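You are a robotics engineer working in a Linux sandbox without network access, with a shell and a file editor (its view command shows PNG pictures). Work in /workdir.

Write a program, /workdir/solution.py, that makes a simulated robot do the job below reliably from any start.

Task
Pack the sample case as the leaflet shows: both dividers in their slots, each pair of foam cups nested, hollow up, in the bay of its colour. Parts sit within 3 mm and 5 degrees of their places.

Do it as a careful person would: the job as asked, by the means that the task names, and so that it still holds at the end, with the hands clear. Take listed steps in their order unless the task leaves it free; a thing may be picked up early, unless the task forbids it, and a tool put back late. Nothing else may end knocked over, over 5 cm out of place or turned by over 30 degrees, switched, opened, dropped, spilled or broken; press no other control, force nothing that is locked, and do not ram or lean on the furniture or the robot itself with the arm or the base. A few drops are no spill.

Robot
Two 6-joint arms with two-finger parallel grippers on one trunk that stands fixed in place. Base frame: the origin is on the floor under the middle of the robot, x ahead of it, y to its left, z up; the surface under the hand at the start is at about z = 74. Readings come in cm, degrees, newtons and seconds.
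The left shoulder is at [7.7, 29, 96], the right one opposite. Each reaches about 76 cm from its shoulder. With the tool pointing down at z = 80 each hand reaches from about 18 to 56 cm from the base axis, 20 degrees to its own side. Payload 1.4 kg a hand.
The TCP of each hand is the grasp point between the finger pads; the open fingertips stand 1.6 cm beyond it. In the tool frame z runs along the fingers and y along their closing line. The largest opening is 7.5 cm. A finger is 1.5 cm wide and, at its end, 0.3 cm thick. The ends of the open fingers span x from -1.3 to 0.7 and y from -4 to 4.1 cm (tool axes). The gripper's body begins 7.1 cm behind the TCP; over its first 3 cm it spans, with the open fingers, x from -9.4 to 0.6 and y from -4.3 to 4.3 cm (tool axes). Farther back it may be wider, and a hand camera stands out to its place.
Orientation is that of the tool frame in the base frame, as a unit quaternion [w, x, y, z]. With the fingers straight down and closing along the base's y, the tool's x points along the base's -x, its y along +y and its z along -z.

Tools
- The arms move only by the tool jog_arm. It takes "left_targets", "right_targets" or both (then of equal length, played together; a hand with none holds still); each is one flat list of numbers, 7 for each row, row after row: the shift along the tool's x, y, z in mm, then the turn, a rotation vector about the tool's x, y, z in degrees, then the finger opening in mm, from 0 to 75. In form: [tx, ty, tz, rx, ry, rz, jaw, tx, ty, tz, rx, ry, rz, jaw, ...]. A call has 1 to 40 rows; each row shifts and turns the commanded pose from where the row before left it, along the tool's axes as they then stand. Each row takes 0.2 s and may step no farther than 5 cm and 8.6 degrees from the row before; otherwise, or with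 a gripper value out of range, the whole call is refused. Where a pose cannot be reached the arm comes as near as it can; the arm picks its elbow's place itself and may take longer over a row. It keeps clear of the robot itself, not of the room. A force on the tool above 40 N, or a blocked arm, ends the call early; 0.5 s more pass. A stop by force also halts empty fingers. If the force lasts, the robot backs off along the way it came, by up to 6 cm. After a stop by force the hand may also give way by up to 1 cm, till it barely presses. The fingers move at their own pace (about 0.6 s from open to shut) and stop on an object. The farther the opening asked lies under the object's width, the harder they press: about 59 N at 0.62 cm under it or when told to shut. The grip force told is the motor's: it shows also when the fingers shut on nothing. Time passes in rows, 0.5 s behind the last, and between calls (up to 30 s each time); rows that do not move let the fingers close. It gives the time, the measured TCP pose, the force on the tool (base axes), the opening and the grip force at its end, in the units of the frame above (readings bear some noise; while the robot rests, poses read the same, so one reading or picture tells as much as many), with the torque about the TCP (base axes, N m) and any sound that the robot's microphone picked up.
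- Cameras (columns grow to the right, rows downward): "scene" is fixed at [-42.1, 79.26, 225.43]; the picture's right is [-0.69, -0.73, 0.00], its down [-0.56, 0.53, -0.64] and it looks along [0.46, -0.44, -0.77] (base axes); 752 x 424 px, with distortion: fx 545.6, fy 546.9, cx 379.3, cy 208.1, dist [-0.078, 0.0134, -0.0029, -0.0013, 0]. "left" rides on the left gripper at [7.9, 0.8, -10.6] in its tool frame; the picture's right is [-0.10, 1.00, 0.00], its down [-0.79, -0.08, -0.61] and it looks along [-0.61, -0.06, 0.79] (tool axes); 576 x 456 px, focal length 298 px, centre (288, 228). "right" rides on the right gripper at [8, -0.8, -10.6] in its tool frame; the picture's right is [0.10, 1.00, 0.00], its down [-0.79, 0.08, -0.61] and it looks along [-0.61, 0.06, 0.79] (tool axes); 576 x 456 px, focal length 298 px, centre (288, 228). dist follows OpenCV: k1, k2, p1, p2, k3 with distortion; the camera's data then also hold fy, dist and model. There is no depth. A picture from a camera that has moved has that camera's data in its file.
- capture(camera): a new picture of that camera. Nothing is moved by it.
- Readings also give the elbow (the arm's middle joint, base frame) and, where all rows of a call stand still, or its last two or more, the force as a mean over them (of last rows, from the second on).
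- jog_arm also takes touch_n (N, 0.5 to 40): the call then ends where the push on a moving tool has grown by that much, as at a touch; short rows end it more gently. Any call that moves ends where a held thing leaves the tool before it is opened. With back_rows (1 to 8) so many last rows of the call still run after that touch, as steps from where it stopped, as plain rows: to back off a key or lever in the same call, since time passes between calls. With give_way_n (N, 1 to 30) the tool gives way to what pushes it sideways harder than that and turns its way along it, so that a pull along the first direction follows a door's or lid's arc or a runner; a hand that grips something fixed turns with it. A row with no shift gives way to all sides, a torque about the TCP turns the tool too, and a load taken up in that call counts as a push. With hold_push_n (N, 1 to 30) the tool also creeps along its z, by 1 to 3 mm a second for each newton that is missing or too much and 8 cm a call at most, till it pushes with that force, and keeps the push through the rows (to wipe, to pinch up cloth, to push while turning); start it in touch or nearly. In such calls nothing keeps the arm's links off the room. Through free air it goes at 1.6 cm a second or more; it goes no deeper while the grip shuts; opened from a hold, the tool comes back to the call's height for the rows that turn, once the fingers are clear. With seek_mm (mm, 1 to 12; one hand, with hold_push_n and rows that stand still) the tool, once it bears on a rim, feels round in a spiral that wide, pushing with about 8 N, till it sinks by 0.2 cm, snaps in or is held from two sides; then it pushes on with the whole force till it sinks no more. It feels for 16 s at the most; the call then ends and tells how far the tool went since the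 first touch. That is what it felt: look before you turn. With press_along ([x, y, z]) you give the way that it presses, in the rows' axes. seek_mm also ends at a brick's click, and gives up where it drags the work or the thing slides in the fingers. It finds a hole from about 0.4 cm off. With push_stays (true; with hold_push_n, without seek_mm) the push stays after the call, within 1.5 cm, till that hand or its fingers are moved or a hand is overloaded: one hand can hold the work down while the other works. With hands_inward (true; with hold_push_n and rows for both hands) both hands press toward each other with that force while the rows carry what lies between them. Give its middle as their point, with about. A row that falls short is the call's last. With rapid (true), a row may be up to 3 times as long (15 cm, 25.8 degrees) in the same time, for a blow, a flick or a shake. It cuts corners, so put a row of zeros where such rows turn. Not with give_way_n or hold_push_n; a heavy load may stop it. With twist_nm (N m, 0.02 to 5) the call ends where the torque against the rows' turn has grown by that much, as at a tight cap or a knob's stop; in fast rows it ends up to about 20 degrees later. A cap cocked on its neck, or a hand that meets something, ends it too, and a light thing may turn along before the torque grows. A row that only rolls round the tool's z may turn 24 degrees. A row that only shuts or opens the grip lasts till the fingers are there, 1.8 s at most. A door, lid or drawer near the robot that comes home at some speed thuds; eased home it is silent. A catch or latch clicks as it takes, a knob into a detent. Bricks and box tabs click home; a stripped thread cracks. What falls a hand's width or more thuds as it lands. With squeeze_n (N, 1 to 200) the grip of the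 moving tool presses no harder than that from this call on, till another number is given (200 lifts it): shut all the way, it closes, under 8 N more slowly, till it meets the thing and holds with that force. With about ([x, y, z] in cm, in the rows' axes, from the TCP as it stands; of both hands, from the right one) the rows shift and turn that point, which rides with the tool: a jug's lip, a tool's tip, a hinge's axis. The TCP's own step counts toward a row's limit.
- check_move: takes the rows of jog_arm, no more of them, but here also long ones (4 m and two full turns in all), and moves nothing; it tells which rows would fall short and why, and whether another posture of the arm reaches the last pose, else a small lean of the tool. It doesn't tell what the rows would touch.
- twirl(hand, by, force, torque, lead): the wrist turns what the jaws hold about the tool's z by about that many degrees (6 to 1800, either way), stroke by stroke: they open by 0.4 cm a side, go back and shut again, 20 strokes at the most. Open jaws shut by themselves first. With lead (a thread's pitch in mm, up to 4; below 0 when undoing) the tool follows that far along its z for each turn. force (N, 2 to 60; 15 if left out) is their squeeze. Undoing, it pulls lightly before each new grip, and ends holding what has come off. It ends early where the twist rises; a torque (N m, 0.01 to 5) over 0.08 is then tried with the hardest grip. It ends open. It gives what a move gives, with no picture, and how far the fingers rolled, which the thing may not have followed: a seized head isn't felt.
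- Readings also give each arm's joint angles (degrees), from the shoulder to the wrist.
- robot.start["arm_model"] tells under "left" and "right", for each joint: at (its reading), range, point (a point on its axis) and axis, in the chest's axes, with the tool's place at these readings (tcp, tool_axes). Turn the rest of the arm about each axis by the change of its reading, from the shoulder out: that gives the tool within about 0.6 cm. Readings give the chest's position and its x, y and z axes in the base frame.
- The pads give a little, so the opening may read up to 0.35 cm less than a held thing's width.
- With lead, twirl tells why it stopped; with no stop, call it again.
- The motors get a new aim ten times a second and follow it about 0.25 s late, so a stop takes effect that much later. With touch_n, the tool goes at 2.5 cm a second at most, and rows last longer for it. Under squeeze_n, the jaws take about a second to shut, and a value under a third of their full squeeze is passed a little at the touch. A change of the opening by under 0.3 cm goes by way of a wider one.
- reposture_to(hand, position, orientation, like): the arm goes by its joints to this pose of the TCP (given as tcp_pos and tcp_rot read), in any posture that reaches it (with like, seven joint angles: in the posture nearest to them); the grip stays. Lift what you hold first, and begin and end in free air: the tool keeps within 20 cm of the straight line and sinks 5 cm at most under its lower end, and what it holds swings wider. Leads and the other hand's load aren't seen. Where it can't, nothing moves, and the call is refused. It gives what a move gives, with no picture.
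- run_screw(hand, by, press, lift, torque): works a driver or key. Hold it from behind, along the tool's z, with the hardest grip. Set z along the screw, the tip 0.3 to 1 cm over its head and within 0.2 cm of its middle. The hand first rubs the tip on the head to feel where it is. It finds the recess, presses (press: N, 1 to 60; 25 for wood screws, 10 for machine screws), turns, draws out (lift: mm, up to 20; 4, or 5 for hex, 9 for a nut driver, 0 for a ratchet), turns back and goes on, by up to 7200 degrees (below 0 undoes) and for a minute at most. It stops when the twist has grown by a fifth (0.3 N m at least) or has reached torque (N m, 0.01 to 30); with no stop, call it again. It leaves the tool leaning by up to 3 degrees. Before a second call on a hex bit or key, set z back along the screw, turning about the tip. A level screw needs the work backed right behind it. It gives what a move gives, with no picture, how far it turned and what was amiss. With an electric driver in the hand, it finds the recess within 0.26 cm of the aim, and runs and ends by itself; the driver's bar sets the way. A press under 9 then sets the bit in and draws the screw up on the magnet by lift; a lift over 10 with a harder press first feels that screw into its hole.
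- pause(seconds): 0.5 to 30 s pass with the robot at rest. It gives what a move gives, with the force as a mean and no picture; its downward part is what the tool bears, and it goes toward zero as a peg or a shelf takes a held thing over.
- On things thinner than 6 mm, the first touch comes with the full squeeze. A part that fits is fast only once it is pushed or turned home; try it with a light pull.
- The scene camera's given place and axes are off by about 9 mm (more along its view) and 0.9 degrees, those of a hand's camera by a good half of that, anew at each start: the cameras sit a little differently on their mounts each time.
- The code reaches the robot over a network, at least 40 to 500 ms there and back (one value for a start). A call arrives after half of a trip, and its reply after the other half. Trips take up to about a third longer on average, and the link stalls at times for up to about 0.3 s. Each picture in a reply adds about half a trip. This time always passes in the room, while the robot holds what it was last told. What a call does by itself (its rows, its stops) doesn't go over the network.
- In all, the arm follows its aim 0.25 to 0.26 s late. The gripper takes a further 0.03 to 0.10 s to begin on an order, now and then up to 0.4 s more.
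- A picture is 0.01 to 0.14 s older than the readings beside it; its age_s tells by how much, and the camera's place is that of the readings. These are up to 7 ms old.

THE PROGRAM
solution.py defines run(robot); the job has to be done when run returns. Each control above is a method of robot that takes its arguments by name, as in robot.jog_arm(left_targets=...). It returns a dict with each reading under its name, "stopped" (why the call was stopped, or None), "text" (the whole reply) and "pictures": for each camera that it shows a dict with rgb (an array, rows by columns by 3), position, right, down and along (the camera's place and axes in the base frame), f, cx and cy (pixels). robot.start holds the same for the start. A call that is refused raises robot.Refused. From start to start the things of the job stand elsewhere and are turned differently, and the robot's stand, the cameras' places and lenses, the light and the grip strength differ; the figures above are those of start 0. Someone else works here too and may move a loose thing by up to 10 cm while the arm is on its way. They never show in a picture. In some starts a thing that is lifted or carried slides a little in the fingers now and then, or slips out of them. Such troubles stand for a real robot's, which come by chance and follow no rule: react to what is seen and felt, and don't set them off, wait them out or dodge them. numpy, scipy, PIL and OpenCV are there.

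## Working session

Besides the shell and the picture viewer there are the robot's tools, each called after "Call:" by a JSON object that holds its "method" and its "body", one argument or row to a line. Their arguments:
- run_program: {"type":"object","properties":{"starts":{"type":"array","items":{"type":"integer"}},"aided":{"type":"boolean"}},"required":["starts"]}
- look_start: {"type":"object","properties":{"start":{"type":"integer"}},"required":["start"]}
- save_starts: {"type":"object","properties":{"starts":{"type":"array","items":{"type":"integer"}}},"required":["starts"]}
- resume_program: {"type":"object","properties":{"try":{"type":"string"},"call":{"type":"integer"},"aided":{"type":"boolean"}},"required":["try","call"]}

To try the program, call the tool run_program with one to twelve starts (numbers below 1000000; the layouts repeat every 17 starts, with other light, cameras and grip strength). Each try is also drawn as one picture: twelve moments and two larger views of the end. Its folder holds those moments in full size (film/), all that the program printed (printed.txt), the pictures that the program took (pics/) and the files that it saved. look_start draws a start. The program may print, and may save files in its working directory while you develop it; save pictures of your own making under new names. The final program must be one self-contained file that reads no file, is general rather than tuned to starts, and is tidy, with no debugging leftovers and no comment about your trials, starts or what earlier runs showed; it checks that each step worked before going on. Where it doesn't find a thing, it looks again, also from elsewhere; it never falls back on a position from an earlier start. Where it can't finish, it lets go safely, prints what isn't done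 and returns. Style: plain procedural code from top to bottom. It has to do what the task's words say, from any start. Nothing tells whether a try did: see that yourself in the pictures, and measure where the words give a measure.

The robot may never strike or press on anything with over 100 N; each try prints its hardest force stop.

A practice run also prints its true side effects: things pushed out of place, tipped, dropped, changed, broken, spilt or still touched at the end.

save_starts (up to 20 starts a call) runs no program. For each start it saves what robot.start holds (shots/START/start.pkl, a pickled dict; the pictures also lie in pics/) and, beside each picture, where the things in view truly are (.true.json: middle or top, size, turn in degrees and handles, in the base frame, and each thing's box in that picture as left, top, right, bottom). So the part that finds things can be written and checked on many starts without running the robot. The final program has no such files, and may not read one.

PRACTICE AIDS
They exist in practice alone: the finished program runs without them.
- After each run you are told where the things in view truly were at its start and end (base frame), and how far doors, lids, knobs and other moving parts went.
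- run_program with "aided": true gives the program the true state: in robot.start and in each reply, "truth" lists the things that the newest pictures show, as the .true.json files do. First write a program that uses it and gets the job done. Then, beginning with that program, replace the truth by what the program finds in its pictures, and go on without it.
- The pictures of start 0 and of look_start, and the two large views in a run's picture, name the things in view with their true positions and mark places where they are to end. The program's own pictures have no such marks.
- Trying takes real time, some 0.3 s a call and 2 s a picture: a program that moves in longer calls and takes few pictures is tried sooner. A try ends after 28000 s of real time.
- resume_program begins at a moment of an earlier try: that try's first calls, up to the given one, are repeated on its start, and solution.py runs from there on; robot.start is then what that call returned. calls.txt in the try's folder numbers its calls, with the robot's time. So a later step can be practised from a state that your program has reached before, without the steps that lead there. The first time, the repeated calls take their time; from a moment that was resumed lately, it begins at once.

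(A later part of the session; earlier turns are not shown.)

Call:
{"method": "run_program", "body": {
  "starts": [144,145,146,147,148,149,150,151,152,153,154,155],
  "aided": true
}}

```text
start 144: the program ran to its end; ended at 938 s after 564 calls; force stops 0; side effects: none; picture: runs/028_start144/film.png
truly, at the start (base frame, cm): slotted divider middle [31.2, -9.5, 77.0], turned -90.0 degrees; slotted divider middle [27.7, -9.5, 77.0], turned -90.0 degrees; foam cup middle [51.2, 10.2, 76.6], turned -90.0 degrees; foam cup middle [35.0, -29.5, 76.6], turned -10.0 degrees; foam cup middle [55.0, -48.3, 76.6], turned -134.0 degrees; foam cup middle [32.5, 26.0, 76.6], turned 129.0 degrees; foam cup middle [49.0, -29.5, 76.6], turned 4.0 degrees; foam cup middle [35.0, 10.5, 76.6], turned 84.0 degrees; foam cup middle [54.1, 23.8, 76.6], turned 122.0 degrees; foam cup middle [28.7, -46.6, 76.6], turned 26.0 degrees; sample case board middle [42.0, -9.5, 75.1], turned -90.0 degrees; sample case middle [46.0, -9.5, 77.3], turned -90.0 degrees
truly, at the end (base frame, cm): slotted divider middle [46.1, -9.6, 77.4], turned -90.0 degrees; slotted divider middle [46.0, -9.5, 77.4], turned -180.0 degrees; foam cup middle [51.9, -3.6, 77.6], turned -90.0 degrees; foam cup middle [51.8, -3.6, 77.0], turned -90.0 degrees; foam cup middle [51.8, -15.3, 77.0], turned -90.0 degrees; foam cup middle [51.9, -15.2, 77.6], turned 90.0 degrees; foam cup middle [40.2, -3.7, 77.0], turned 90.0 degrees; foam cup middle [40.0, -3.6, 77.6], turned 90.0 degrees; foam cup middle [40.3, -15.3, 77.6], turned 89.0 degrees; foam cup middle [40.3, -15.3, 77.0], turned 89.0 degrees; sample case middle [46.0, -9.5, 77.3], turned -90.0 degrees; sample case board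 middle [42.0, -9.5, 75.1], turned -90.0 degrees; sample case leaflet middle [73.7, -7.2, 87.3], turned -97.0 degrees
Trouble: an arm did not get where it was sent (dropped 2)
Trouble: an arm did not get where it was sent (dropped 1)
The case is packed.

start 145: the program ran to its end; ended at 1119 s after 767 calls; force stops 0; side effects: none; picture: runs/028_start145/film.png
truly, at the start (base frame, cm): slotted divider middle [31.2, 0.5, 77.0], turned -90.0 degrees; slotted divider middle [27.7, 0.5, 77.0], turned -90.0 degrees; foam cup middle [49.0, 20.5, 76.6], turned -90.0 degrees; foam cup middle [35.0, -19.5, 76.6], turned -10.0 degrees; foam cup middle [57.1, -34.3, 76.6], turned 176.0 degrees; foam cup middle [30.4, 41.1, 76.6], turned -157.0 degrees; foam cup middle [49.0, -19.5, 76.6], turned 4.0 degrees; foam cup middle [35.0, 20.5, 76.6], turned 84.0 degrees; foam cup middle [55.4, 35.2, 76.6], turned 131.0 degrees; foam cup middle [27.3, -37.5, 76.6], turned 100.0 degrees; sample case board middle [42.0, 0.5, 75.1], turned -90.0 degrees; sample case middle [46.0, 0.5, 77.3], turned -90.0 degrees
truly, at the end (base frame, cm): slotted divider middle [46.1, 0.5, 77.4], turned -90.0 degrees; slotted divider middle [46.0, 0.6, 77.4], turned -180.0 degrees; foam cup middle [51.9, 6.3, 77.6], turned -90.0 degrees; foam cup middle [51.8, 6.3, 77.0], turned -90.0 degrees; foam cup middle [51.8, -5.3, 77.6], turned -90.0 degrees; foam cup middle [51.8, -5.2, 77.0], turned -90.0 degrees; foam cup middle [40.2, 6.3, 77.0], turned 90.0 degrees; foam cup middle [40.2, 6.3, 77.6], turned 90.0 degrees; foam cup middle [40.2, -5.3, 77.0], turned 90.0 degrees; foam cup middle [40.1, -5.2, 77.6], turned 90.0 degrees; sample case middle [46.0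, 0.5, 77.3], turned -90.0 degrees; sample case board middle [42.0, 0.5, 75.1], turned -90.0 degrees; sample case leaflet middle [75.6, 2.6, 87.3], turned -80.0 degrees
Trouble: an arm did not get where it was sent (dropped 2)
Trouble: the fingers did not shut on the black cup as they should
Trouble: the fingers did not shut on the black cup as they should
Trouble: an arm did not get where it was sent (dropped 1)
Trouble: an arm did not get where it was sent (dropped 0)
The case is packed.

start 146: the program ran to its end; ended at 537 s after 315 calls; force stops 0; side effects: none; picture: runs/028_start146/film.png
truly, at the start (base frame, cm): slotted divider middle [26.2, -9.5, 77.0], turned -90.0 degrees; slotted divider middle [22.7, -9.5, 77.0], turned -90.0 degrees; foam cup middle [44.0, 10.5, 76.6], turned -90.0 degrees; foam cup middle [35.7, -30.6, 76.6], turned -110.0 degrees; foam cup middle [44.6, -49.5, 76.6], turned 12.0 degrees; foam cup middle [26.9, 30.7, 76.6], turned 43.0 degrees; foam cup middle [49.3, -31.3, 76.6], turned 6.0 degrees; foam cup middle [27.5, 11.3, 76.6], turned -151.0 degrees; foam cup middle [46.3, 24.0, 76.6], turned 47.0 degrees; foam cup middle [29.4, -53.5, 76.4], turned -103.0 degrees; sample case middle [41.0, -9.5, 77.3], turned -90.0 degrees; sample case board middle [37.0, -9.5, 75.1], turned -90.0 degrees; sample case leaflet middle [71.3, -9.1, 87.3], turned -74.0 degrees
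truly, at the end (base frame, cm): slotted divider middle [41.0, -9.5, 77.4], turned -90.0 degrees; slotted divider middle [40.9, -9.6, 77.4], turned -180.0 degrees; foam cup middle [46.8, -3.7, 77.0], turned -90.0 degrees; foam cup middle [35.7, -30.6, 76.6], turned -110.0 degrees; foam cup middle [43.7, -42.9, 76.6], turned 12.0 degrees; foam cup middle [26.8, 30.6, 76.6], turned 43.0 degrees; foam cup middle [49.3, -31.3, 76.6], turned 6.0 degrees; foam cup middle [27.5, 11.3, 76.6], turned -151.0 degrees; foam cup middle [46.3, 24.0, 76.6], turned 47.0 degrees; foam cup middle [29.4, -53.5, 76.4], turned -103.0 degrees
Trouble: the pink cup is not where it was
Trouble: there is no free way for the pink cup
Trouble: there is no free way for the pink cup
Trouble: there is no free way for the pink cup
Trouble: there is no free way for the pink cup
Trouble: there is no free way for the pink cup
Trouble: there is no free way for the pink cup
Stopped: there is no free way for the pink cup. Not packed: black cup, pink cup, pink cup, beige cup, beige cup, white cup, white cup

start 147: the program ran to its end; ended at 890 s after 645 calls; force stops 0; side effects: none; picture: runs/028_start147/film.png
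truly, at the start (base frame, cm): slotted divider middle [36.2, -9.5, 77.0], turned -90.0 degrees; slotted divider middle [32.7, -9.5, 77.0], turned -90.0 degrees; foam cup middle [54.0, 10.5, 76.6], turned -90.0 degrees; foam cup middle [40.0, -29.5, 76.6], turned -10.0 degrees; foam cup middle [48.8, -51.8, 76.6], turned 104.0 degrees; foam cup middle [45.8, 26.1, 76.6], turned 166.0 degrees; foam cup middle [54.0, -29.5, 76.6], turned 4.0 degrees; foam cup middle [36.5, 9.0, 76.6], turned 1.0 degrees; foam cup middle [62.8, 23.3, 76.6], turned 162.0 degrees; foam cup middle [34.6, -44.0, 76.6], turned -175.0 degrees; sample case board middle [47.0, -9.5, 75.1], turned -90.0 degrees; sample case middle [51.0, -9.5, 77.3], turned -90.0 degrees
truly, at the end (base frame, cm): slotted divider middle [51.0, -9.4, 77.4], turned -90.0 degrees; slotted divider middle [51.0, -9.5, 77.4], turned -180.0 degrees; foam cup middle [56.8, -3.7, 77.0], turned -90.0 degrees; foam cup middle [56.9, -3.9, 77.7], turned 90.0 degrees; foam cup middle [56.9, -15.2, 77.0], turned 90.0 degrees; foam cup middle [56.9, -15.2, 77.6], turned 90.0 degrees; foam cup middle [45.3, -3.8, 77.0], turned 89.0 degrees; foam cup middle [45.2, -3.8, 77.6], turned -91.0 degrees; foam cup middle [45.2, -15.2, 77.6], turned 90.0 degrees; foam cup middle [45.3, -15.3, 77.0], turned -90.0 degrees; sample case middle [51.0, -9.5, 77.3], turned -90.0 degrees; sample case board middle [47.0, -9.5, 75.1], turned -90.0 degrees; sample case leaflet middle [76.1, -13.3, 87.3], turned -88.0 degrees
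Trouble: an arm did not get where it was sent (dropped 2)
Trouble: an arm did not get where it was sent (dropped 1)
Trouble: an arm did not get where it was sent (dropped 0)
The case is packed.

start 148: the program ran to its end; ended at 1049 s after 667 calls; force stops 0; side effects: none; picture: runs/028_start148/film.png
truly, at the start (base frame, cm): slotted divider middle [31.2, 0.5, 77.0], turned -90.0 degrees; slotted divider middle [27.7, 0.5, 77.0], turned -90.0 degrees; foam cup middle [49.0, 20.5, 76.6], turned -90.0 degrees; foam cup middle [35.0, -19.5, 76.6], turned -10.0 degrees; foam cup middle [52.7, -37.5, 76.6], turned -2.0 degrees; foam cup middle [27.1, 39.1, 76.6], turned 3.0 degrees; foam cup middle [49.0, -19.5, 76.6], turned 4.0 degrees; foam cup middle [35.0, 20.5, 76.6], turned 84.0 degrees; foam cup middle [50.3, 38.9, 76.6], turned 152.0 degrees; foam cup middle [33.4, -38.0, 76.6], turned -143.0 degrees; sample case board middle [42.0, 0.5, 75.1], turned -90.0 degrees; sample case middle [46.0, 0.5, 77.3], turned -90.0 degrees
truly, at the end (base frame, cm): slotted divider middle [46.1, 0.5, 77.4], turned -90.0 degrees; slotted divider middle [46.0, 0.5, 77.4], turned 180.0 degrees; foam cup middle [51.8, 6.2, 77.6], turned -90.0 degrees; foam cup middle [51.8, 6.2, 77.0], turned -90.0 degrees; foam cup middle [51.8, -5.3, 77.0], turned 90.0 degrees; foam cup middle [51.8, -5.3, 77.6], turned 90.0 degrees; foam cup middle [40.2, 6.2, 77.0], turned 89.0 degrees; foam cup middle [40.3, 6.2, 77.6], turned 89.0 degrees; foam cup middle [40.2, -5.3, 77.0], turned 90.0 degrees; foam cup middle [40.2, -5.3, 77.6], turned -90.0 degrees; sample case middle [46.0, 0.5, 77.3], turned -90.0 degrees; sample case board middle [42.0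, 0.5, 75.1], turned -90.0 degrees; sample case leaflet middle [74.5, -4.1, 87.3], turned -80.0 degrees
Trouble: an arm did not get where it was sent (dropped 2)
Trouble: an arm did not get where it was sent (dropped 1)
Trouble: an arm did not get where it was sent (dropped 0)
The case is packed.

start 149: the program ran to its end; ended at 877 s after 644 calls; force stops 0; side effects: none; picture: runs/028_start149/film.png
truly, at the start (base frame, cm): slotted divider middle [31.2, 5.5, 77.0], turned -90.0 degrees; slotted divider middle [27.7, 5.5, 77.0], turned -90.0 degrees; foam cup middle [49.0, 25.5, 76.6], turned -90.0 degrees; foam cup middle [35.0, -14.5, 76.6], turned -10.0 degrees; foam cup middle [54.8, -35.6, 76.6], turned 102.0 degrees; foam cup middle [29.4, 38.4, 76.6], turned 85.0 degrees; foam cup middle [49.0, -14.5, 76.6], turned 4.0 degrees; foam cup middle [35.0, 25.5, 76.6], turned 84.0 degrees; foam cup middle [54.1, 44.7, 76.6], turned -24.0 degrees; foam cup middle [39.8, -29.1, 76.6], turned -102.0 degrees; sample case board middle [42.0, 5.5, 75.1], turned -90.0 degrees; sample case middle [46.0, 5.5, 77.3], turned -90.0 degrees
truly, at the end (base frame, cm): slotted divider middle [46.0, 5.6, 77.4], turned -90.0 degrees; slotted divider middle [46.0, 5.5, 77.4], turned 0.0 degrees; foam cup middle [51.8, 11.4, 77.6], turned -90.0 degrees; foam cup middle [51.9, 11.4, 77.0], turned -90.0 degrees; foam cup middle [51.9, -0.3, 77.0], turned 90.0 degrees; foam cup middle [51.8, -0.2, 77.6], turned -90.0 degrees; foam cup middle [40.2, 11.5, 77.7], turned 89.0 degrees; foam cup middle [40.3, 11.5, 77.0], turned 91.0 degrees; foam cup middle [40.2, -0.3, 77.0], turned -89.0 degrees; foam cup middle [40.3, -0.2, 77.6], turned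 -90.0 degrees; sample case middle [46.0, 5.5, 77.3], turned -90.0 degrees; sample case board middle [42.0, 5.5, 75.1], turned -90.0 degrees; sample case leaflet middle [75.9, 6.9, 87.3], turned -101.0 degrees
Trouble: an arm did not get where it was sent (dropped 2)
Trouble: an arm did not get where it was sent (dropped 1)
Trouble: an arm did not get where it was sent (dropped 0)
The case is packed.

start 150: the program ran to its end; ended at 1501 s after 861 calls; force stops 0; side effects: none; picture: runs/028_start150/film.png
truly, at the start (base frame, cm): slotted divider middle [21.2, 5.5, 77.0], turned -90.0 degrees; slotted divider middle [17.7, 5.5, 77.0], turned -90.0 degrees; foam cup middle [41.0, 25.5, 76.6], turned 150.0 degrees; foam cup middle [25.0, -14.5, 76.6], turned -10.0 degrees; foam cup middle [47.4, -33.4, 76.6], turned -78.0 degrees; foam cup middle [21.1, 48.2, 76.6], turned 12.0 degrees; foam cup middle [41.1, -17.1, 76.6], turned 96.0 degrees; foam cup middle [25.0, 25.5, 76.6], turned 84.0 degrees; foam cup middle [42.2, 41.6, 76.6], turned -37.0 degrees; foam cup middle [21.5, -32.5, 76.6], turned 135.0 degrees; sample case middle [36.0, 5.5, 77.3], turned -90.0 degrees; sample case board middle [32.0, 5.5, 75.1], turned -90.0 degrees; sample case leaflet middle [64.0, -3.2, 87.3], turned -80.0 degrees
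truly, at the end (base frame, cm): slotted divider middle [36.0, 5.5, 77.4], turned -90.0 degrees; slotted divider middle [36.0, 5.5, 77.4], turned -180.0 degrees; foam cup middle [41.8, 11.2, 77.6], turned 90.0 degrees; foam cup middle [41.8, 11.3, 77.0], turned -90.0 degrees; foam cup middle [41.8, -0.2, 77.0], turned -90.0 degrees; foam cup middle [41.8, -0.2, 77.6], turned -90.0 degrees; foam cup middle [30.2, 11.3, 77.6], turned 90.0 degrees; foam cup middle [30.2, 11.3, 77.0], turned 90.0 degrees; foam cup middle [30.2, -0.2, 77.0], turned -90.0 degrees; foam cup middle [30.1, -0.2, 77.6], turned 90.0 degrees; sample case middle [36.0, 5.5, 77.3], turned -90.0 degrees; sample case board middle [32.0, 5.5, 75.1], turned -90.0 degrees; sample case leaflet middle [64.0, -3.2, 87.3], turned -80.0 degrees
Trouble: the yellow divider cannot be made out in the fingers
Trouble: an arm did not get where it was sent (dropped 2)
Trouble: an arm did not get where it was sent (dropped 1)
Trouble: the black cup is not where it was
Trouble: an arm did not get where it was sent (dropped 0)
Trouble: the fingers did not shut on the black cup as they should
Trouble: the fingers did not shut on the black cup as they should
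Trouble: the black cup does not get down to its place
Trouble: the pink cup has shifted
The case is packed.

start 151: the program ran to its end; ended at 990 s after 659 calls; force stops 0; side effects: none; picture: runs/028_start151/film.png
truly, at the start (base frame, cm): slotted divider middle [26.2, 5.5, 77.0], turned -90.0 degrees; slotted divider middle [22.7, 5.5, 77.0], turned -90.0 degrees; foam cup middle [49.9, 30.9, 76.6], turned 81.0 degrees; foam cup middle [30.0, -14.5, 76.6], turned -10.0 degrees; foam cup middle [46.0, -34.0, 76.6], turned -57.0 degrees; foam cup middle [22.6, 40.0, 76.6], turned 163.0 degrees; foam cup middle [44.0, -14.5, 76.6], turned 4.0 degrees; foam cup middle [32.7, 24.5, 76.6], turned -86.0 degrees; foam cup middle [48.0, 47.5, 76.6], turned 138.0 degrees; foam cup middle [26.6, -31.8, 76.6], turned -120.0 degrees; sample case middle [41.0, 5.5, 77.3], turned -90.0 degrees; sample case board middle [37.0, 5.5, 75.1], turned -90.0 degrees; sample case leaflet middle [70.1, -4.9, 87.3], turned -97.0 degrees
truly, at the end (base frame, cm): slotted divider middle [41.0, 5.5, 77.4], turned -90.0 degrees; slotted divider middle [40.9, 5.5, 77.4], turned 0.0 degrees; foam cup middle [46.7, 11.3, 77.6], turned -90.0 degrees; foam cup middle [46.7, 11.3, 77.0], turned -90.0 degrees; foam cup middle [46.7, -0.3, 77.0], turned 90.0 degrees; foam cup middle [46.7, -0.3, 77.6], turned -90.0 degrees; foam cup middle [35.1, 11.3, 77.0], turned 90.0 degrees; foam cup middle [35.2, 11.3, 77.6], turned -90.0 degrees; foam cup middle [35.2, -0.3, 77.0], turned 91.0 degrees; foam cup middle [35.1, -0.3, 77.6], turned -90.0 degrees; sample case middle [41.0, 5.5, 77.3], turned -90.0 degrees; sample case board middle [37.0, 5.5, 75.1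], turned -90.0 degrees; sample case leaflet middle [70.1, -4.9, 87.3], turned -97.0 degrees
Trouble: an arm did not get where it was sent (dropped 2)
Trouble: an arm did not get where it was sent (dropped 1)
Trouble: an arm did not get where it was sent (dropped 0)
Trouble: the fingers did not shut on the black cup as they should
The case is packed.

start 152: the program ran to its end; ended at 963 s after 637 calls; force stops 0; side effects: none; picture: runs/028_start152/film.png
truly, at the start (base frame, cm): slotted divider middle [31.2, 0.5, 77.0], turned -90.0 degrees; slotted divider middle [27.7, 0.5, 77.0], turned -90.0 degrees; foam cup middle [47.7, 19.8, 76.6], turned -169.0 degrees; foam cup middle [35.0, -19.5, 76.6], turned -10.0 degrees; foam cup middle [57.5, -35.5, 76.6], turned 35.0 degrees; foam cup middle [35.2, 36.6, 76.6], turned 34.0 degrees; foam cup middle [54.1, -18.5, 76.6], turned -81.0 degrees; foam cup middle [35.0, 20.5, 76.6], turned 84.0 degrees; foam cup middle [54.9, 37.6, 76.6], turned 16.0 degrees; foam cup middle [33.4, -42.3, 76.6], turned -33.0 degrees; sample case board middle [42.0, 0.5, 75.1], turned -90.0 degrees; sample case middle [46.0, 0.5, 77.3], turned -90.0 degrees
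truly, at the end (base frame, cm): slotted divider middle [46.0, 0.5, 77.4], turned -90.0 degrees; slotted divider middle [46.0, 0.5, 77.4], turned 0.0 degrees; foam cup middle [51.8, 6.2, 77.6], turned -90.0 degrees; foam cup middle [51.8, 6.2, 77.0], turned -90.0 degrees; foam cup middle [51.7, -5.2, 77.6], turned 90.0 degrees; foam cup middle [51.7, -5.3, 77.0], turned -90.0 degrees; foam cup middle [40.2, 6.4, 77.6], turned -90.0 degrees; foam cup middle [40.2, 6.4, 77.0], turned 90.0 degrees; foam cup middle [40.2, -5.3, 77.0], turned -88.0 degrees; foam cup middle [40.2, -5.2, 77.6], turned 90.0 degrees; sample case middle [46.0, 0.5, 77.3], turned -90.0 degrees; sample case board middle [42.0, 0.5, 75.1], turned -90.0 degrees; sample case leaflet middle [75.7, 1.4, 87.3], turned -93.0 degrees
Trouble: an arm did not get where it was sent (dropped 2)
Trouble: an arm did not get where it was sent (dropped 1)
Trouble: an arm did not get where it was sent (dropped 0)
The case is packed.

start 153: the program ran to its end; ended at 2546 s after 1193 calls; force stops 0; side effects: none; picture: runs/028_start153/film.png
truly, at the start (base frame, cm): slotted divider middle [31.2, -4.5, 77.0], turned -90.0 degrees; slotted divider middle [27.7, -4.5, 77.0], turned -90.0 degrees; foam cup middle [49.1, 20.0, 76.6], turned 113.0 degrees; foam cup middle [33.1, -23.6, 76.6], turned 96.0 degrees; foam cup middle [52.4, -46.6, 76.6], turned -177.0 degrees; foam cup middle [34.4, 39.7, 76.3], turned 89.0 degrees; foam cup middle [49.0, -24.5, 76.6], turned 4.0 degrees; foam cup middle [28.3, 22.9, 76.6], turned -103.0 degrees; foam cup middle [52.3, 36.9, 76.6], turned -85.0 degrees; foam cup middle [32.1, -38.7, 76.6], turned -110.0 degrees; sample case board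 middle [42.0, -4.5, 75.1], turned -90.0 degrees; sample case middle [46.0, -4.5, 77.3], turned -90.0 degrees
truly, at the end (base frame, cm): slotted divider middle [45.9, -4.5, 77.4], turned -90.0 degrees; slotted divider middle [45.9, -4.5, 77.4], turned 180.0 degrees; foam cup middle [51.7, 1.3, 77.0], turned 90.0 degrees; foam cup middle [49.0, 9.6, 78.7], turned 100.0 degrees; foam cup middle [52.4, -46.6, 76.6], turned -177.0 degrees; foam cup middle [51.8, -10.2, 77.0], turned -90.0 degrees; foam cup middle [49.0, -24.5, 76.6], turned 4.0 degrees; foam cup middle [40.2, 1.2, 77.0], turned -91.0 degrees; foam cup middle [40.4, -10.2, 77.0], turned -90.0 degrees; foam cup middle [37.0, -38.1, 76.6], turned -108.0 degrees; sample case middle [46.0, -4.5, 77.3], turned -90.0 degrees; sample case board middle [42.0, -4.5, 75.1], turned -90.0 degrees; sample case leaflet middle [75.1, -13.5, 87.3], turned -87.0 degrees
Trouble: an arm did not get where it was sent (dropped 2)
Trouble: the fingers did not shut on the black cup as they should
Trouble: an arm did not get where it was sent (dropped 1)
Trouble: a black cup is not to be seen
Trouble: a black cup is not to be seen
Trouble: a black cup is not to be seen
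Trouble: a black cup is not to be seen
Trouble: a black cup is not to be seen
Trouble: a black cup is not to be seen
Stopped: a black cup is not to be seen. Not packed: black cup, pink cup, beige cup, white cup

start 154: the program ran to its end; ended at 969 s after 713 calls; force stops 0; side effects: none; picture: runs/028_start154/film.png
truly, at the start (base frame, cm): slotted divider middle [26.2, -9.5, 77.0], turned -90.0 degrees; slotted divider middle [22.7, -9.5, 77.0], turned -90.0 degrees; foam cup middle [44.0, 10.5, 76.6], turned -90.0 degrees; foam cup middle [28.8, -36.2, 76.6], turned -57.0 degrees; foam cup middle [47.6, -47.2, 76.6], turned -154.0 degrees; foam cup middle [28.2, 25.6, 76.6], turned -144.0 degrees; foam cup middle [44.0, -29.5, 76.6], turned 4.0 degrees; foam cup middle [30.0, 10.5, 76.6], turned 84.0 degrees; foam cup middle [47.2, 29.9, 76.6], turned -157.0 degrees; foam cup middle [28.6, -53.6, 76.3], turned 158.0 degrees; sample case board middle [37.0, -9.5, 75.1], turned -90.0 degrees; sample case middle [41.0, -9.5, 77.3], turned -90.0 degrees
truly, at the end (base frame, cm): slotted divider middle [41.0, -9.6, 77.4], turned -90.0 degrees; slotted divider middle [41.1, -9.6, 77.4], turned -180.0 degrees; foam cup middle [46.8, -3.6, 77.0], turned -90.0 degrees; foam cup middle [46.8, -3.6, 77.6], turned -90.0 degrees; foam cup middle [46.8, -15.2, 77.6], turned -90.0 degrees; foam cup middle [46.8, -15.2, 77.0], turned -90.0 degrees; foam cup middle [35.2, -3.7, 77.0], turned 88.0 degrees; foam cup middle [35.2, -3.7, 77.7], turned 90.0 degrees; foam cup middle [35.2, -15.3, 77.0], turned -89.0 degrees; foam cup middle [35.2, -15.3, 77.6], turned -89.0 degrees; sample case middle [41.0, -9.5, 77.3], turned -90.0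 degrees; sample case board middle [37.0, -9.5, 75.1], turned -90.0 degrees; sample case leaflet middle [70.0, -16.1, 87.3], turned -86.0 degrees
Trouble: an arm did not get where it was sent (dropped 2)
Trouble: an arm did not get where it was sent (dropped 1)
Trouble: the white cup is not where it was
Trouble: an arm did not get where it was sent (dropped 0)
The case is packed.

start 155: the program ran to its end; ended at 874 s after 606 calls; force stops 0; side effects: none; picture: runs/028_start155/film.png
truly, at the start (base frame, cm): slotted divider middle [26.2, 10.5, 77.0], turned -90.0 degrees; slotted divider middle [22.7, 10.5, 77.0], turned -90.0 degrees; foam cup middle [44.0, 30.5, 76.6], turned -90.0 degrees; foam cup middle [30.0, -9.5, 76.6], turned -10.0 degrees; foam cup middle [48.8, -28.0, 76.6], turned 171.0 degrees; foam cup middle [26.3, 47.9, 76.6], turned 20.0 degrees; foam cup middle [50.1, -14.9, 76.6], turned -172.0 degrees; foam cup middle [28.3, 32.9, 76.6], turned 156.0 degrees; foam cup middle [47.4, 46.6, 76.6], turned -155.0 degrees; foam cup middle [28.7, -31.9, 76.6], turned -169.0 degrees; sample case middle [41.0, 10.5, 77.3], turned -90.0 degrees; sample case board middle [37.0, 10.5, 75.1], turned -90.0 degrees; sample case leaflet middle [70.1, 3.4, 87.3], turned -83.0 degrees
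truly, at the end (base frame, cm): slotted divider middle [41.0, 10.6, 77.4], turned -90.0 degrees; slotted divider middle [41.0, 10.5, 77.4], turned 0.0 degrees; foam cup middle [46.8, 16.2, 77.6], turned -88.0 degrees; foam cup middle [46.8, 16.2, 77.0], turned -88.0 degrees; foam cup middle [46.9, 4.7, 77.0], turned -90.0 degrees; foam cup middle [46.9, 4.7, 77.6], turned -90.0 degrees; foam cup middle [35.2, 16.3, 77.6], turned 90.0 degrees; foam cup middle [35.2, 4.8, 77.0], turned 91.0 degrees; foam cup middle [35.2, 4.8, 77.6], turned -89.0 degrees; sample case middle [41.0, 10.5, 77.3], turned -90.0 degrees; sample case board middle [37.0, 10.5, 75.1], turned -90.0 degrees; sample case leaflet middle [70.1, 3.4, 87.3], turned -83.0 degrees
Trouble: an arm did not get where it was sent (dropped 2)
Trouble: an arm did not get where it was sent (dropped 1)
Trouble: an arm did not get where it was sent (dropped 0)
The case is packed.
```

```bash
cd /workdir/dev; cp ../tmp/solution_024.py ../solution.py; grep -n -A32 "^move pink" ../runs/028_start146/log.txt | grep -v "fallen\|INSPECT\|measured" | head -60 | cut -c1-170; grep -n -A16 "DROPPED" ../runs/028_start153/log.txt | grep -v "INSPECT\|measured" | tail -16 | cut -c1-220
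```

```text
185:move pink cup right 0.92 2.0
186-[view 62] right sight_resting<grasp<pick_up
187-   resting pink [-0.02 -0.21 -0.13 -1.   -0.36 -2.42] 8 0.05 False
188-TROUBLE the pink cup is not where it was
189-[view 63] right look_at<find_case<review
190-   case [ 0.1   0.09  0.06  0.26 -0.24  0.23] 559 0.99 0.97 1
198-   noticed beige 0.27 [ 49.46 -31.52  -0.06] 0.02
199-   noticed black 0.5 [ 35.82 -30.68   0.02] 0.01
200-[view 64] right look_at<survey<next_step
201-   noticed pink 5 [ 43.83 -43.13  -0.05] 0.01
202-   noticed black 0.28 [ 35.8  -30.83  -0.13] 0.02
203-   noticed white 0.34 [ 29.46 -52.92  -0.19] 27.07
204:move pink cup left 2.29 2.0
205-[view 65] left sight_resting<grasp<pick_up
206-   resting pink [-0.14 -0.41  0.09 -0.14  0.38 -0.46] 145 0.95 True
207-[view 66] left sight_resting<grasp<pick_up
208-   resting pink [0.02 0.03 0.03 0.07 0.   0.05] 140 0.93 True
209-   at grip [-0.04 -0.01  0.07 -0.07 -0.12  0.22] 0.23
210-[view 67] left pick_up<take<next_step
211-   held pink [ 0.04  0.01 -0.01 -0.92 -0.85  5.08] 116 0.97 True 1 width 0.23
212-   deliver [inf inf]
213-   deliver [1.71 2.29 1.2   inf  inf  inf 1.49 3.83  inf 2.64 1.78  inf  inf  inf  inf  inf  inf  inf  inf  inf  inf  inf  inf  inf]
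214-   CHECK left hand would fall short: row 8, 9 (row 8: the arm would meet the robot's body; short by 0.7 cm and 6.0 degrees; no clear posture reaches the last p [ 36.1
215-   CHECK left hand would fall short: row 8, 9 (row 8: the arm would meet the robot's body; short by 0.6 cm and 6.0 degrees; no clear posture reaches the last p [ 36.1
216-   CHECK left hand would fall short: row 7, 8, 9 (row 7: the arm would meet the robot's body; short by 0.4 cm and 4.0 degrees; no clear posture reaches the las [ 36.1
217-TROUBLE there is no free way for the pink cup
218-[view 68] right look_at<find_case<review
219-   case [ 0.04 -0.01 -0.08 -0.05  0.09 -0.06] 609 0.99 0.97 1
223-   noticed pink 0.17 [ 43.84 -43.16  -0.23] 0.0
224-   noticed beige 0.05 [ 49.49 -31.55  -0.15] 0.01
225-   noticed black 0.31 [ 35.83 -30.65   0.  ] 0.01
226-   deliver [inf inf]
227-   deliver [1.71 2.29 1.2   inf  inf  inf 1.49 3.83  inf 2.64 1.68  inf  inf  inf  inf  inf  inf  inf  inf  inf  inf  inf  inf  inf]
228-   CHECK left hand would fall short: row 6, 7 (row 6: the arm would meet the robot's body; short by 1.9 cm and 4.0 degrees; no clear posture reaches the last p [ 36.1
229-   CHECK left hand would fall short: row 6, 7 (row 6: the arm would meet the robot's body; short by 1.6 cm and 4.0 degrees; no clear posture reaches the last p [ 36.1
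230-   CHECK left hand would fall short: row 6, 7 (row 6: the arm would meet the robot's body; short by 2.3 cm and 5.0 degrees; no clear posture reaches the last p [ 36.1
231-TROUBLE there is no free way for the pink cup
232-[view 69] right look_at<find_case<review
233-   case [ 0.03 -0.05 -0.02  0.03  0.01 -0.06] 611 0.99 0.97 1
293:DROPPED black 20.98 [ 42.6  -11.37   7.13] 92.71
294-TROUBLE an arm did not get where it was sent (dropped 2)
295-[view 93] right look_at<find_case<review
296-   case [-0.05  0.13 -0.02  0.07 -0.    0.26] 352 0.89 0.81 1
306-[view 94] right look_at<inspect_closely<review
307-   case [-0.03  0.18  0.01 -0.16  0.    0.02] 281 0.94 0.87 1
--
524:DROPPED black 17.73 [50.7   4.58  7.1 ] 89.54
525-TROUBLE an arm did not get where it was sent (dropped 1)
526-[view 145] right look_at<find_case<review
527-   case [ 0.01  0.09  0.09  0.19 -0.21  0.13] 363 0.93 0.81 1
537-   fallen [52.18  0.66 -0.08] [0.19, 0.19, 0.17, 0.16, 0.16, 0.15] [(103, 0.65, 0.252, 14), (99, 0.62, 0.253, 12), (92, 0.58, 0.253, 17), (49, 0.32, 0.252, 16), (61, 0.42, 0.25, 22), (127, 0.81, 0.265, 1)]
538-   fallen [ 52.02 -10.92  -0.11] [0.22, 0.21, 0.21, 0.2, 0.2, 0.19] [(134, 0.88, 0.265, 0), (103, 0.66, 0.247, 13), (134, 0.88, 0.265, 0), (135, 0.89, 0.265, 0), (134, 0.88, 0.265, 0), (83, 0.56, 0.265, 14)]
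539-   fallen [40.6   0.81 -0.09] [0.18, 0.18, 0.18, 0.17, 0.17, 0.17] [(108, 1.0, 0.265, 0), (108, 1.0, 0.265, 0), (108, 1.0, 0.265, 0), (108, 1.0, 0.265, 0), (108, 1.0, 0.265, 0), (54, 0.5, 0.245, 26)]
540-   fallen [ 40.45 -10.77  -0.12] [0.19, 0.18, 0.18, 0.17, 0.17, 0.17] [(125, 1.0, 0.173, 0), (125, 1.0, 0.173, 0), (125, 1.0, 0.173, 0), (125, 1.0, 0.173, 0), (125, 1.0, 0.173, 0), (125, 1.0, 0.173, 0)]
```

```bash
cd /workdir; ls; ls dev | head -150; wc -l dev/p*.py solution.py; cmp solution.py tmp/solution_024.py && echo same; ls runs | tail -30
```

```text
__pycache__
dev
pics
runs
shots
solution.py
start0
tmp
base.py
build.sh
data.py
dbg.py
drop.py
dropcup.py
dropstop.py
e1.py
e2.py
edge.py
lib.py
mkres.py
mont.py
move.py
old
p1_math.py
p2_move.py
p3_shapes.py
p4_see.py
p5_plan.py
p6_calib.py
p7_find.py
p8_grip.py
p9_track.py
pa_handle.py
pb_main.py
res.py
sub.py
sumr.sh
t1.py
t10.py
t11.py
t12.py
t13.py
t14.py
t15.py
t16.py
t17.py
t18.py
t19.py
t2.py
t20.py
t21.py
t22.py
t23.py
t24.py
t25.py
t26.py
t27.py
t28.py
t3.py
t30.py
t31.py
t32.py
t33.py
t34.py
t35.py
t36.py
t37.py
t38.py
t39.py
t4.py
t40.py
t41.py
t42.py
t43.py
t44.py
t45.py
t46.py
t47.py
t48.py
t49.py
t5.py
t50.py
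t51.py
t52.py
t53.py
t54.py
t55.py
t56.py
t6.py
t60.py
t61.py
t62.py
t63.py
t64.py
t65.py
t66.py
t67.py
t68.py
t69.py
t7.py
t70.py
t71.py
t72.py
t73.py
t74.py
t75.py
t76.py
t77.py
t78.py
t79.py
t8.py
t80.py
t81.py
t82.py
t83.py
t84.py
t85.py
t86.py
t87.py
t88.py
t89.py
t9.py
t90.py
t91.py
tr.py
v.py
x3.py
x4.py
x5.py
x6.py
x7.py
x8.py
   219 dev/p1_math.py
    89 dev/p2_move.py
    86 dev/p3_shapes.py
   242 dev/p4_see.py
   166 dev/p5_plan.py
   108 dev/p6_calib.py
   199 dev/p7_find.py
   198 dev/p8_grip.py
   241 dev/p9_track.py
   244 dev/pa_handle.py
   161 dev/pb_main.py
  1932 solution.py
  3885 total
same
026_start126
026_start127
026_start128
026_start129
026_start130
026_start131
027_start132
027_start133
027_start134
027_start135
027_start136
027_start137
027_start138
027_start139
027_start140
027_start141
027_start142
027_start143
028_start144
028_start145
028_start146
028_start147
028_start148
028_start149
028_start150
028_start151
028_start152
028_start153
028_start154
028_start155
```

```bash
cd /workdir/dev; cat pb_main.py
```

```text
# ---------------------------------------------------------------- the job

def due(world):
    """The things that can serve for the first step of the leaflet that is not done."""
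    for divider in world['things'][:2]:
        if not divider['packed']:
            return [divider]
    for count, bay in itertools.product((2, 1), range(len(BAYS))):
        waiting = [t for t in world['things'] if t.get('bay') == bay and not t['packed']]
        if len(waiting) == count:
            return waiting
    return []


def topmost_stray(world):
    """The highest thing that lies in the case without being packed, or None."""
    strays = [t for t in world['things']
              if not t['packed'] and t['pose'] is not None and not is_held(t) and over_case(world, place_of(t))]
    return max(strays, key=lambda thing: (not covered(world, thing), place_of(thing)[2, 3]), default=None)


def take(world, things):
    """Pick up one of the things with a grip for its place or, failing that, for a spot where it can be taken anew."""
    for opening, goals in itertools.product(OPENINGS[things[0]['kind']], (places_of, free_spots)):
        moves = [best_move(world, thing, goals(world, thing), opening) for thing in things]
        if any(moves):
            pick_up(world, min(filter(None, moves), key=lambda move: move['cost']))
            return
    raise Trouble(f'there is no grip for a {called(things[0])}')


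def put_right(world, thing):
    """Reseat a cup that stands near its place, or a pair that is well nested. Anything else has to come out."""
    thing['retries'] += 1
    goal, pair = nearest_place(world, thing), bool(nested_with(world, thing, place_of(thing)))
    distance, angle = apart(place_of(thing), place_of(goal))
    near = distance < 1.2 and angle < (3.7 if pair else 15) and pair == bool(goal['layer'])
    if thing['kind'] == 'cup' and near and thing['retries'] % 4:
        if pair:
            miss = apply(thing['pose'], 3.2 * UP) - BAYS[thing['bay']]
            goal.update(pose=shift(*-miss[:2]) @ thing['pose'], layer=0)
        for opening in OPENINGS['cup'][1:]:
            move = best_move(world, thing, [goal], opening, pair)
            if move:
                reseat(world, move, goal)
                return
    take(world, [thing])
    if any(t['pose'] is None for t in world['things']):
        review(world)


def deliver(world, arm):
    """Bring the held thing to its place. A cup is set down on the board instead if it is not its turn, if something
    has to come out of the case first, or if the grip does not allow its place."""
    thing = arm['thing']
    ready = thing['kind'] == 'divider' or topmost_stray(world) is None and any(t is thing for t in due(world))
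    for enough, goals in itertools.product((-0.08, -0.18), (places_of(world, thing) * ready, free_spots(world, thing))):
        costs = np.array([held_rating(world, arm, goal, enough) for goal in goals])
        for k in np.flatnonzero(np.isfinite(costs)):
            costs[k] += onward_cost(world, thing, goals[k]) if goals[k]['carrier'] is None else 0
        log('   deliver', np.array(costs))
        if np.isfinite(costs).any():
            set_down(world, arm, goals[np.argmin(costs)])
            return
    raise Trouble(f'the {called(thing)} cannot be set down as it is held')


def next_step(world):
    """Do the most pressing thing. Tells whether there was any."""
    holder = next((arm for arm in world['arms'] if arm['thing'] is not None), None)
    stray, wanted = topmost_stray(world), due(world)
    lost = [thing for thing in world['things'] if thing['pose'] is None and thing['last'] is not None]
    found = [thing for thing in wanted if thing['pose'] is not None]
    if stray is not None and stray['packed'] is None:
        inspect_closely(world, stray)
    elif lost:
        survey(world, lost)
        for thing in lost:
            thing['last'] = None
    elif holder is not None:
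        deliver(world, holder)
    elif stray is not None:
        put_right(world, stray)
    elif found:
        take(world, found)
    elif wanted:
        survey(world, wanted, any)
        if all(thing['pose'] is None for thing in wanted):
            raise Trouble(f'a {called(wanted[0])} is not to be seen')
    return bool(wanted)


def get_clear(world):
    """Bring both hands up into free air, with what they still hold."""
    for arm in world['arms']:
        jog(arm, rest=2)
        if not feel_held(arm):
            let_go(arm)
        elif place_of(arm['thing'])[2, 3] < CLUTTER_TOP + HEADROOM[arm['thing']['kind']]:
            lift_clear(world, arm, true_tool(arm))


def pack(world):
    """Work through the steps, taking stock after any trouble, until a last review finds everything in place."""
    troubles, shaken = [], False
    for _ in range(160):
        try:
            if shaken:
                get_clear(world)
                review(world)
                shaken = False
            if not next_step(world):
                review(world)
                if not due(world):
                    return
        except (Trouble, world['arms'][0]['robot'].Refused) as trouble:
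            print(f'Trouble: {trouble}')
            log('TROUBLE', trouble)
            troubles, shaken = troubles + [str(trouble)], True
            if troubles.count(str(trouble)) > 5 or len(troubles) > 25:
                raise
    raise Trouble('the parts do not come to sit in their places')


def put_back(world, arm):
    """Lower what the hand holds where it was taken from, or else where it is, until it nearly touches, and let go."""
    thing = arm['thing']
    travel(world, arm, way_up(world, thing, thing['origin'])[-1] @ thing['origin'] @ inverse(thing['pose']))
    skin = apply(place_of(thing), SKIN[thing['kind']])
    drop = max(distance_to(skin, *solids(world, [thing])).min() - 0.2, 0)
    slide(arm, shift(z=-drop) @ true_tool(arm), 0.5, touch_n=20)
    let_go(arm)


def give_up(world):
    """Leave the hands empty and clear, as far as that can be done."""
    for arm in world['arms']:
        try:
            if feel_held(arm):
                put_back(world, arm)
            let_go(arm)
        except (Trouble, arm['robot'].Refused) as trouble:
            print(f'Trouble: {trouble}')
            set_jaw(arm, 20 * LOOSE)


def run(robot):
    world = make_world(robot)
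    things = make_things()
    try:
        learn_arms(world)
        measure_platform(world)
        world['things'] = things
        survey(world, things)
        pack(world)
        print('The case is packed.')
    except (Trouble, robot.Refused) as trouble:
        give_up(world)
        print(f'Stopped: {trouble}. Not packed:', ', '.join(called(thing) for thing in things if not thing['packed']))
```

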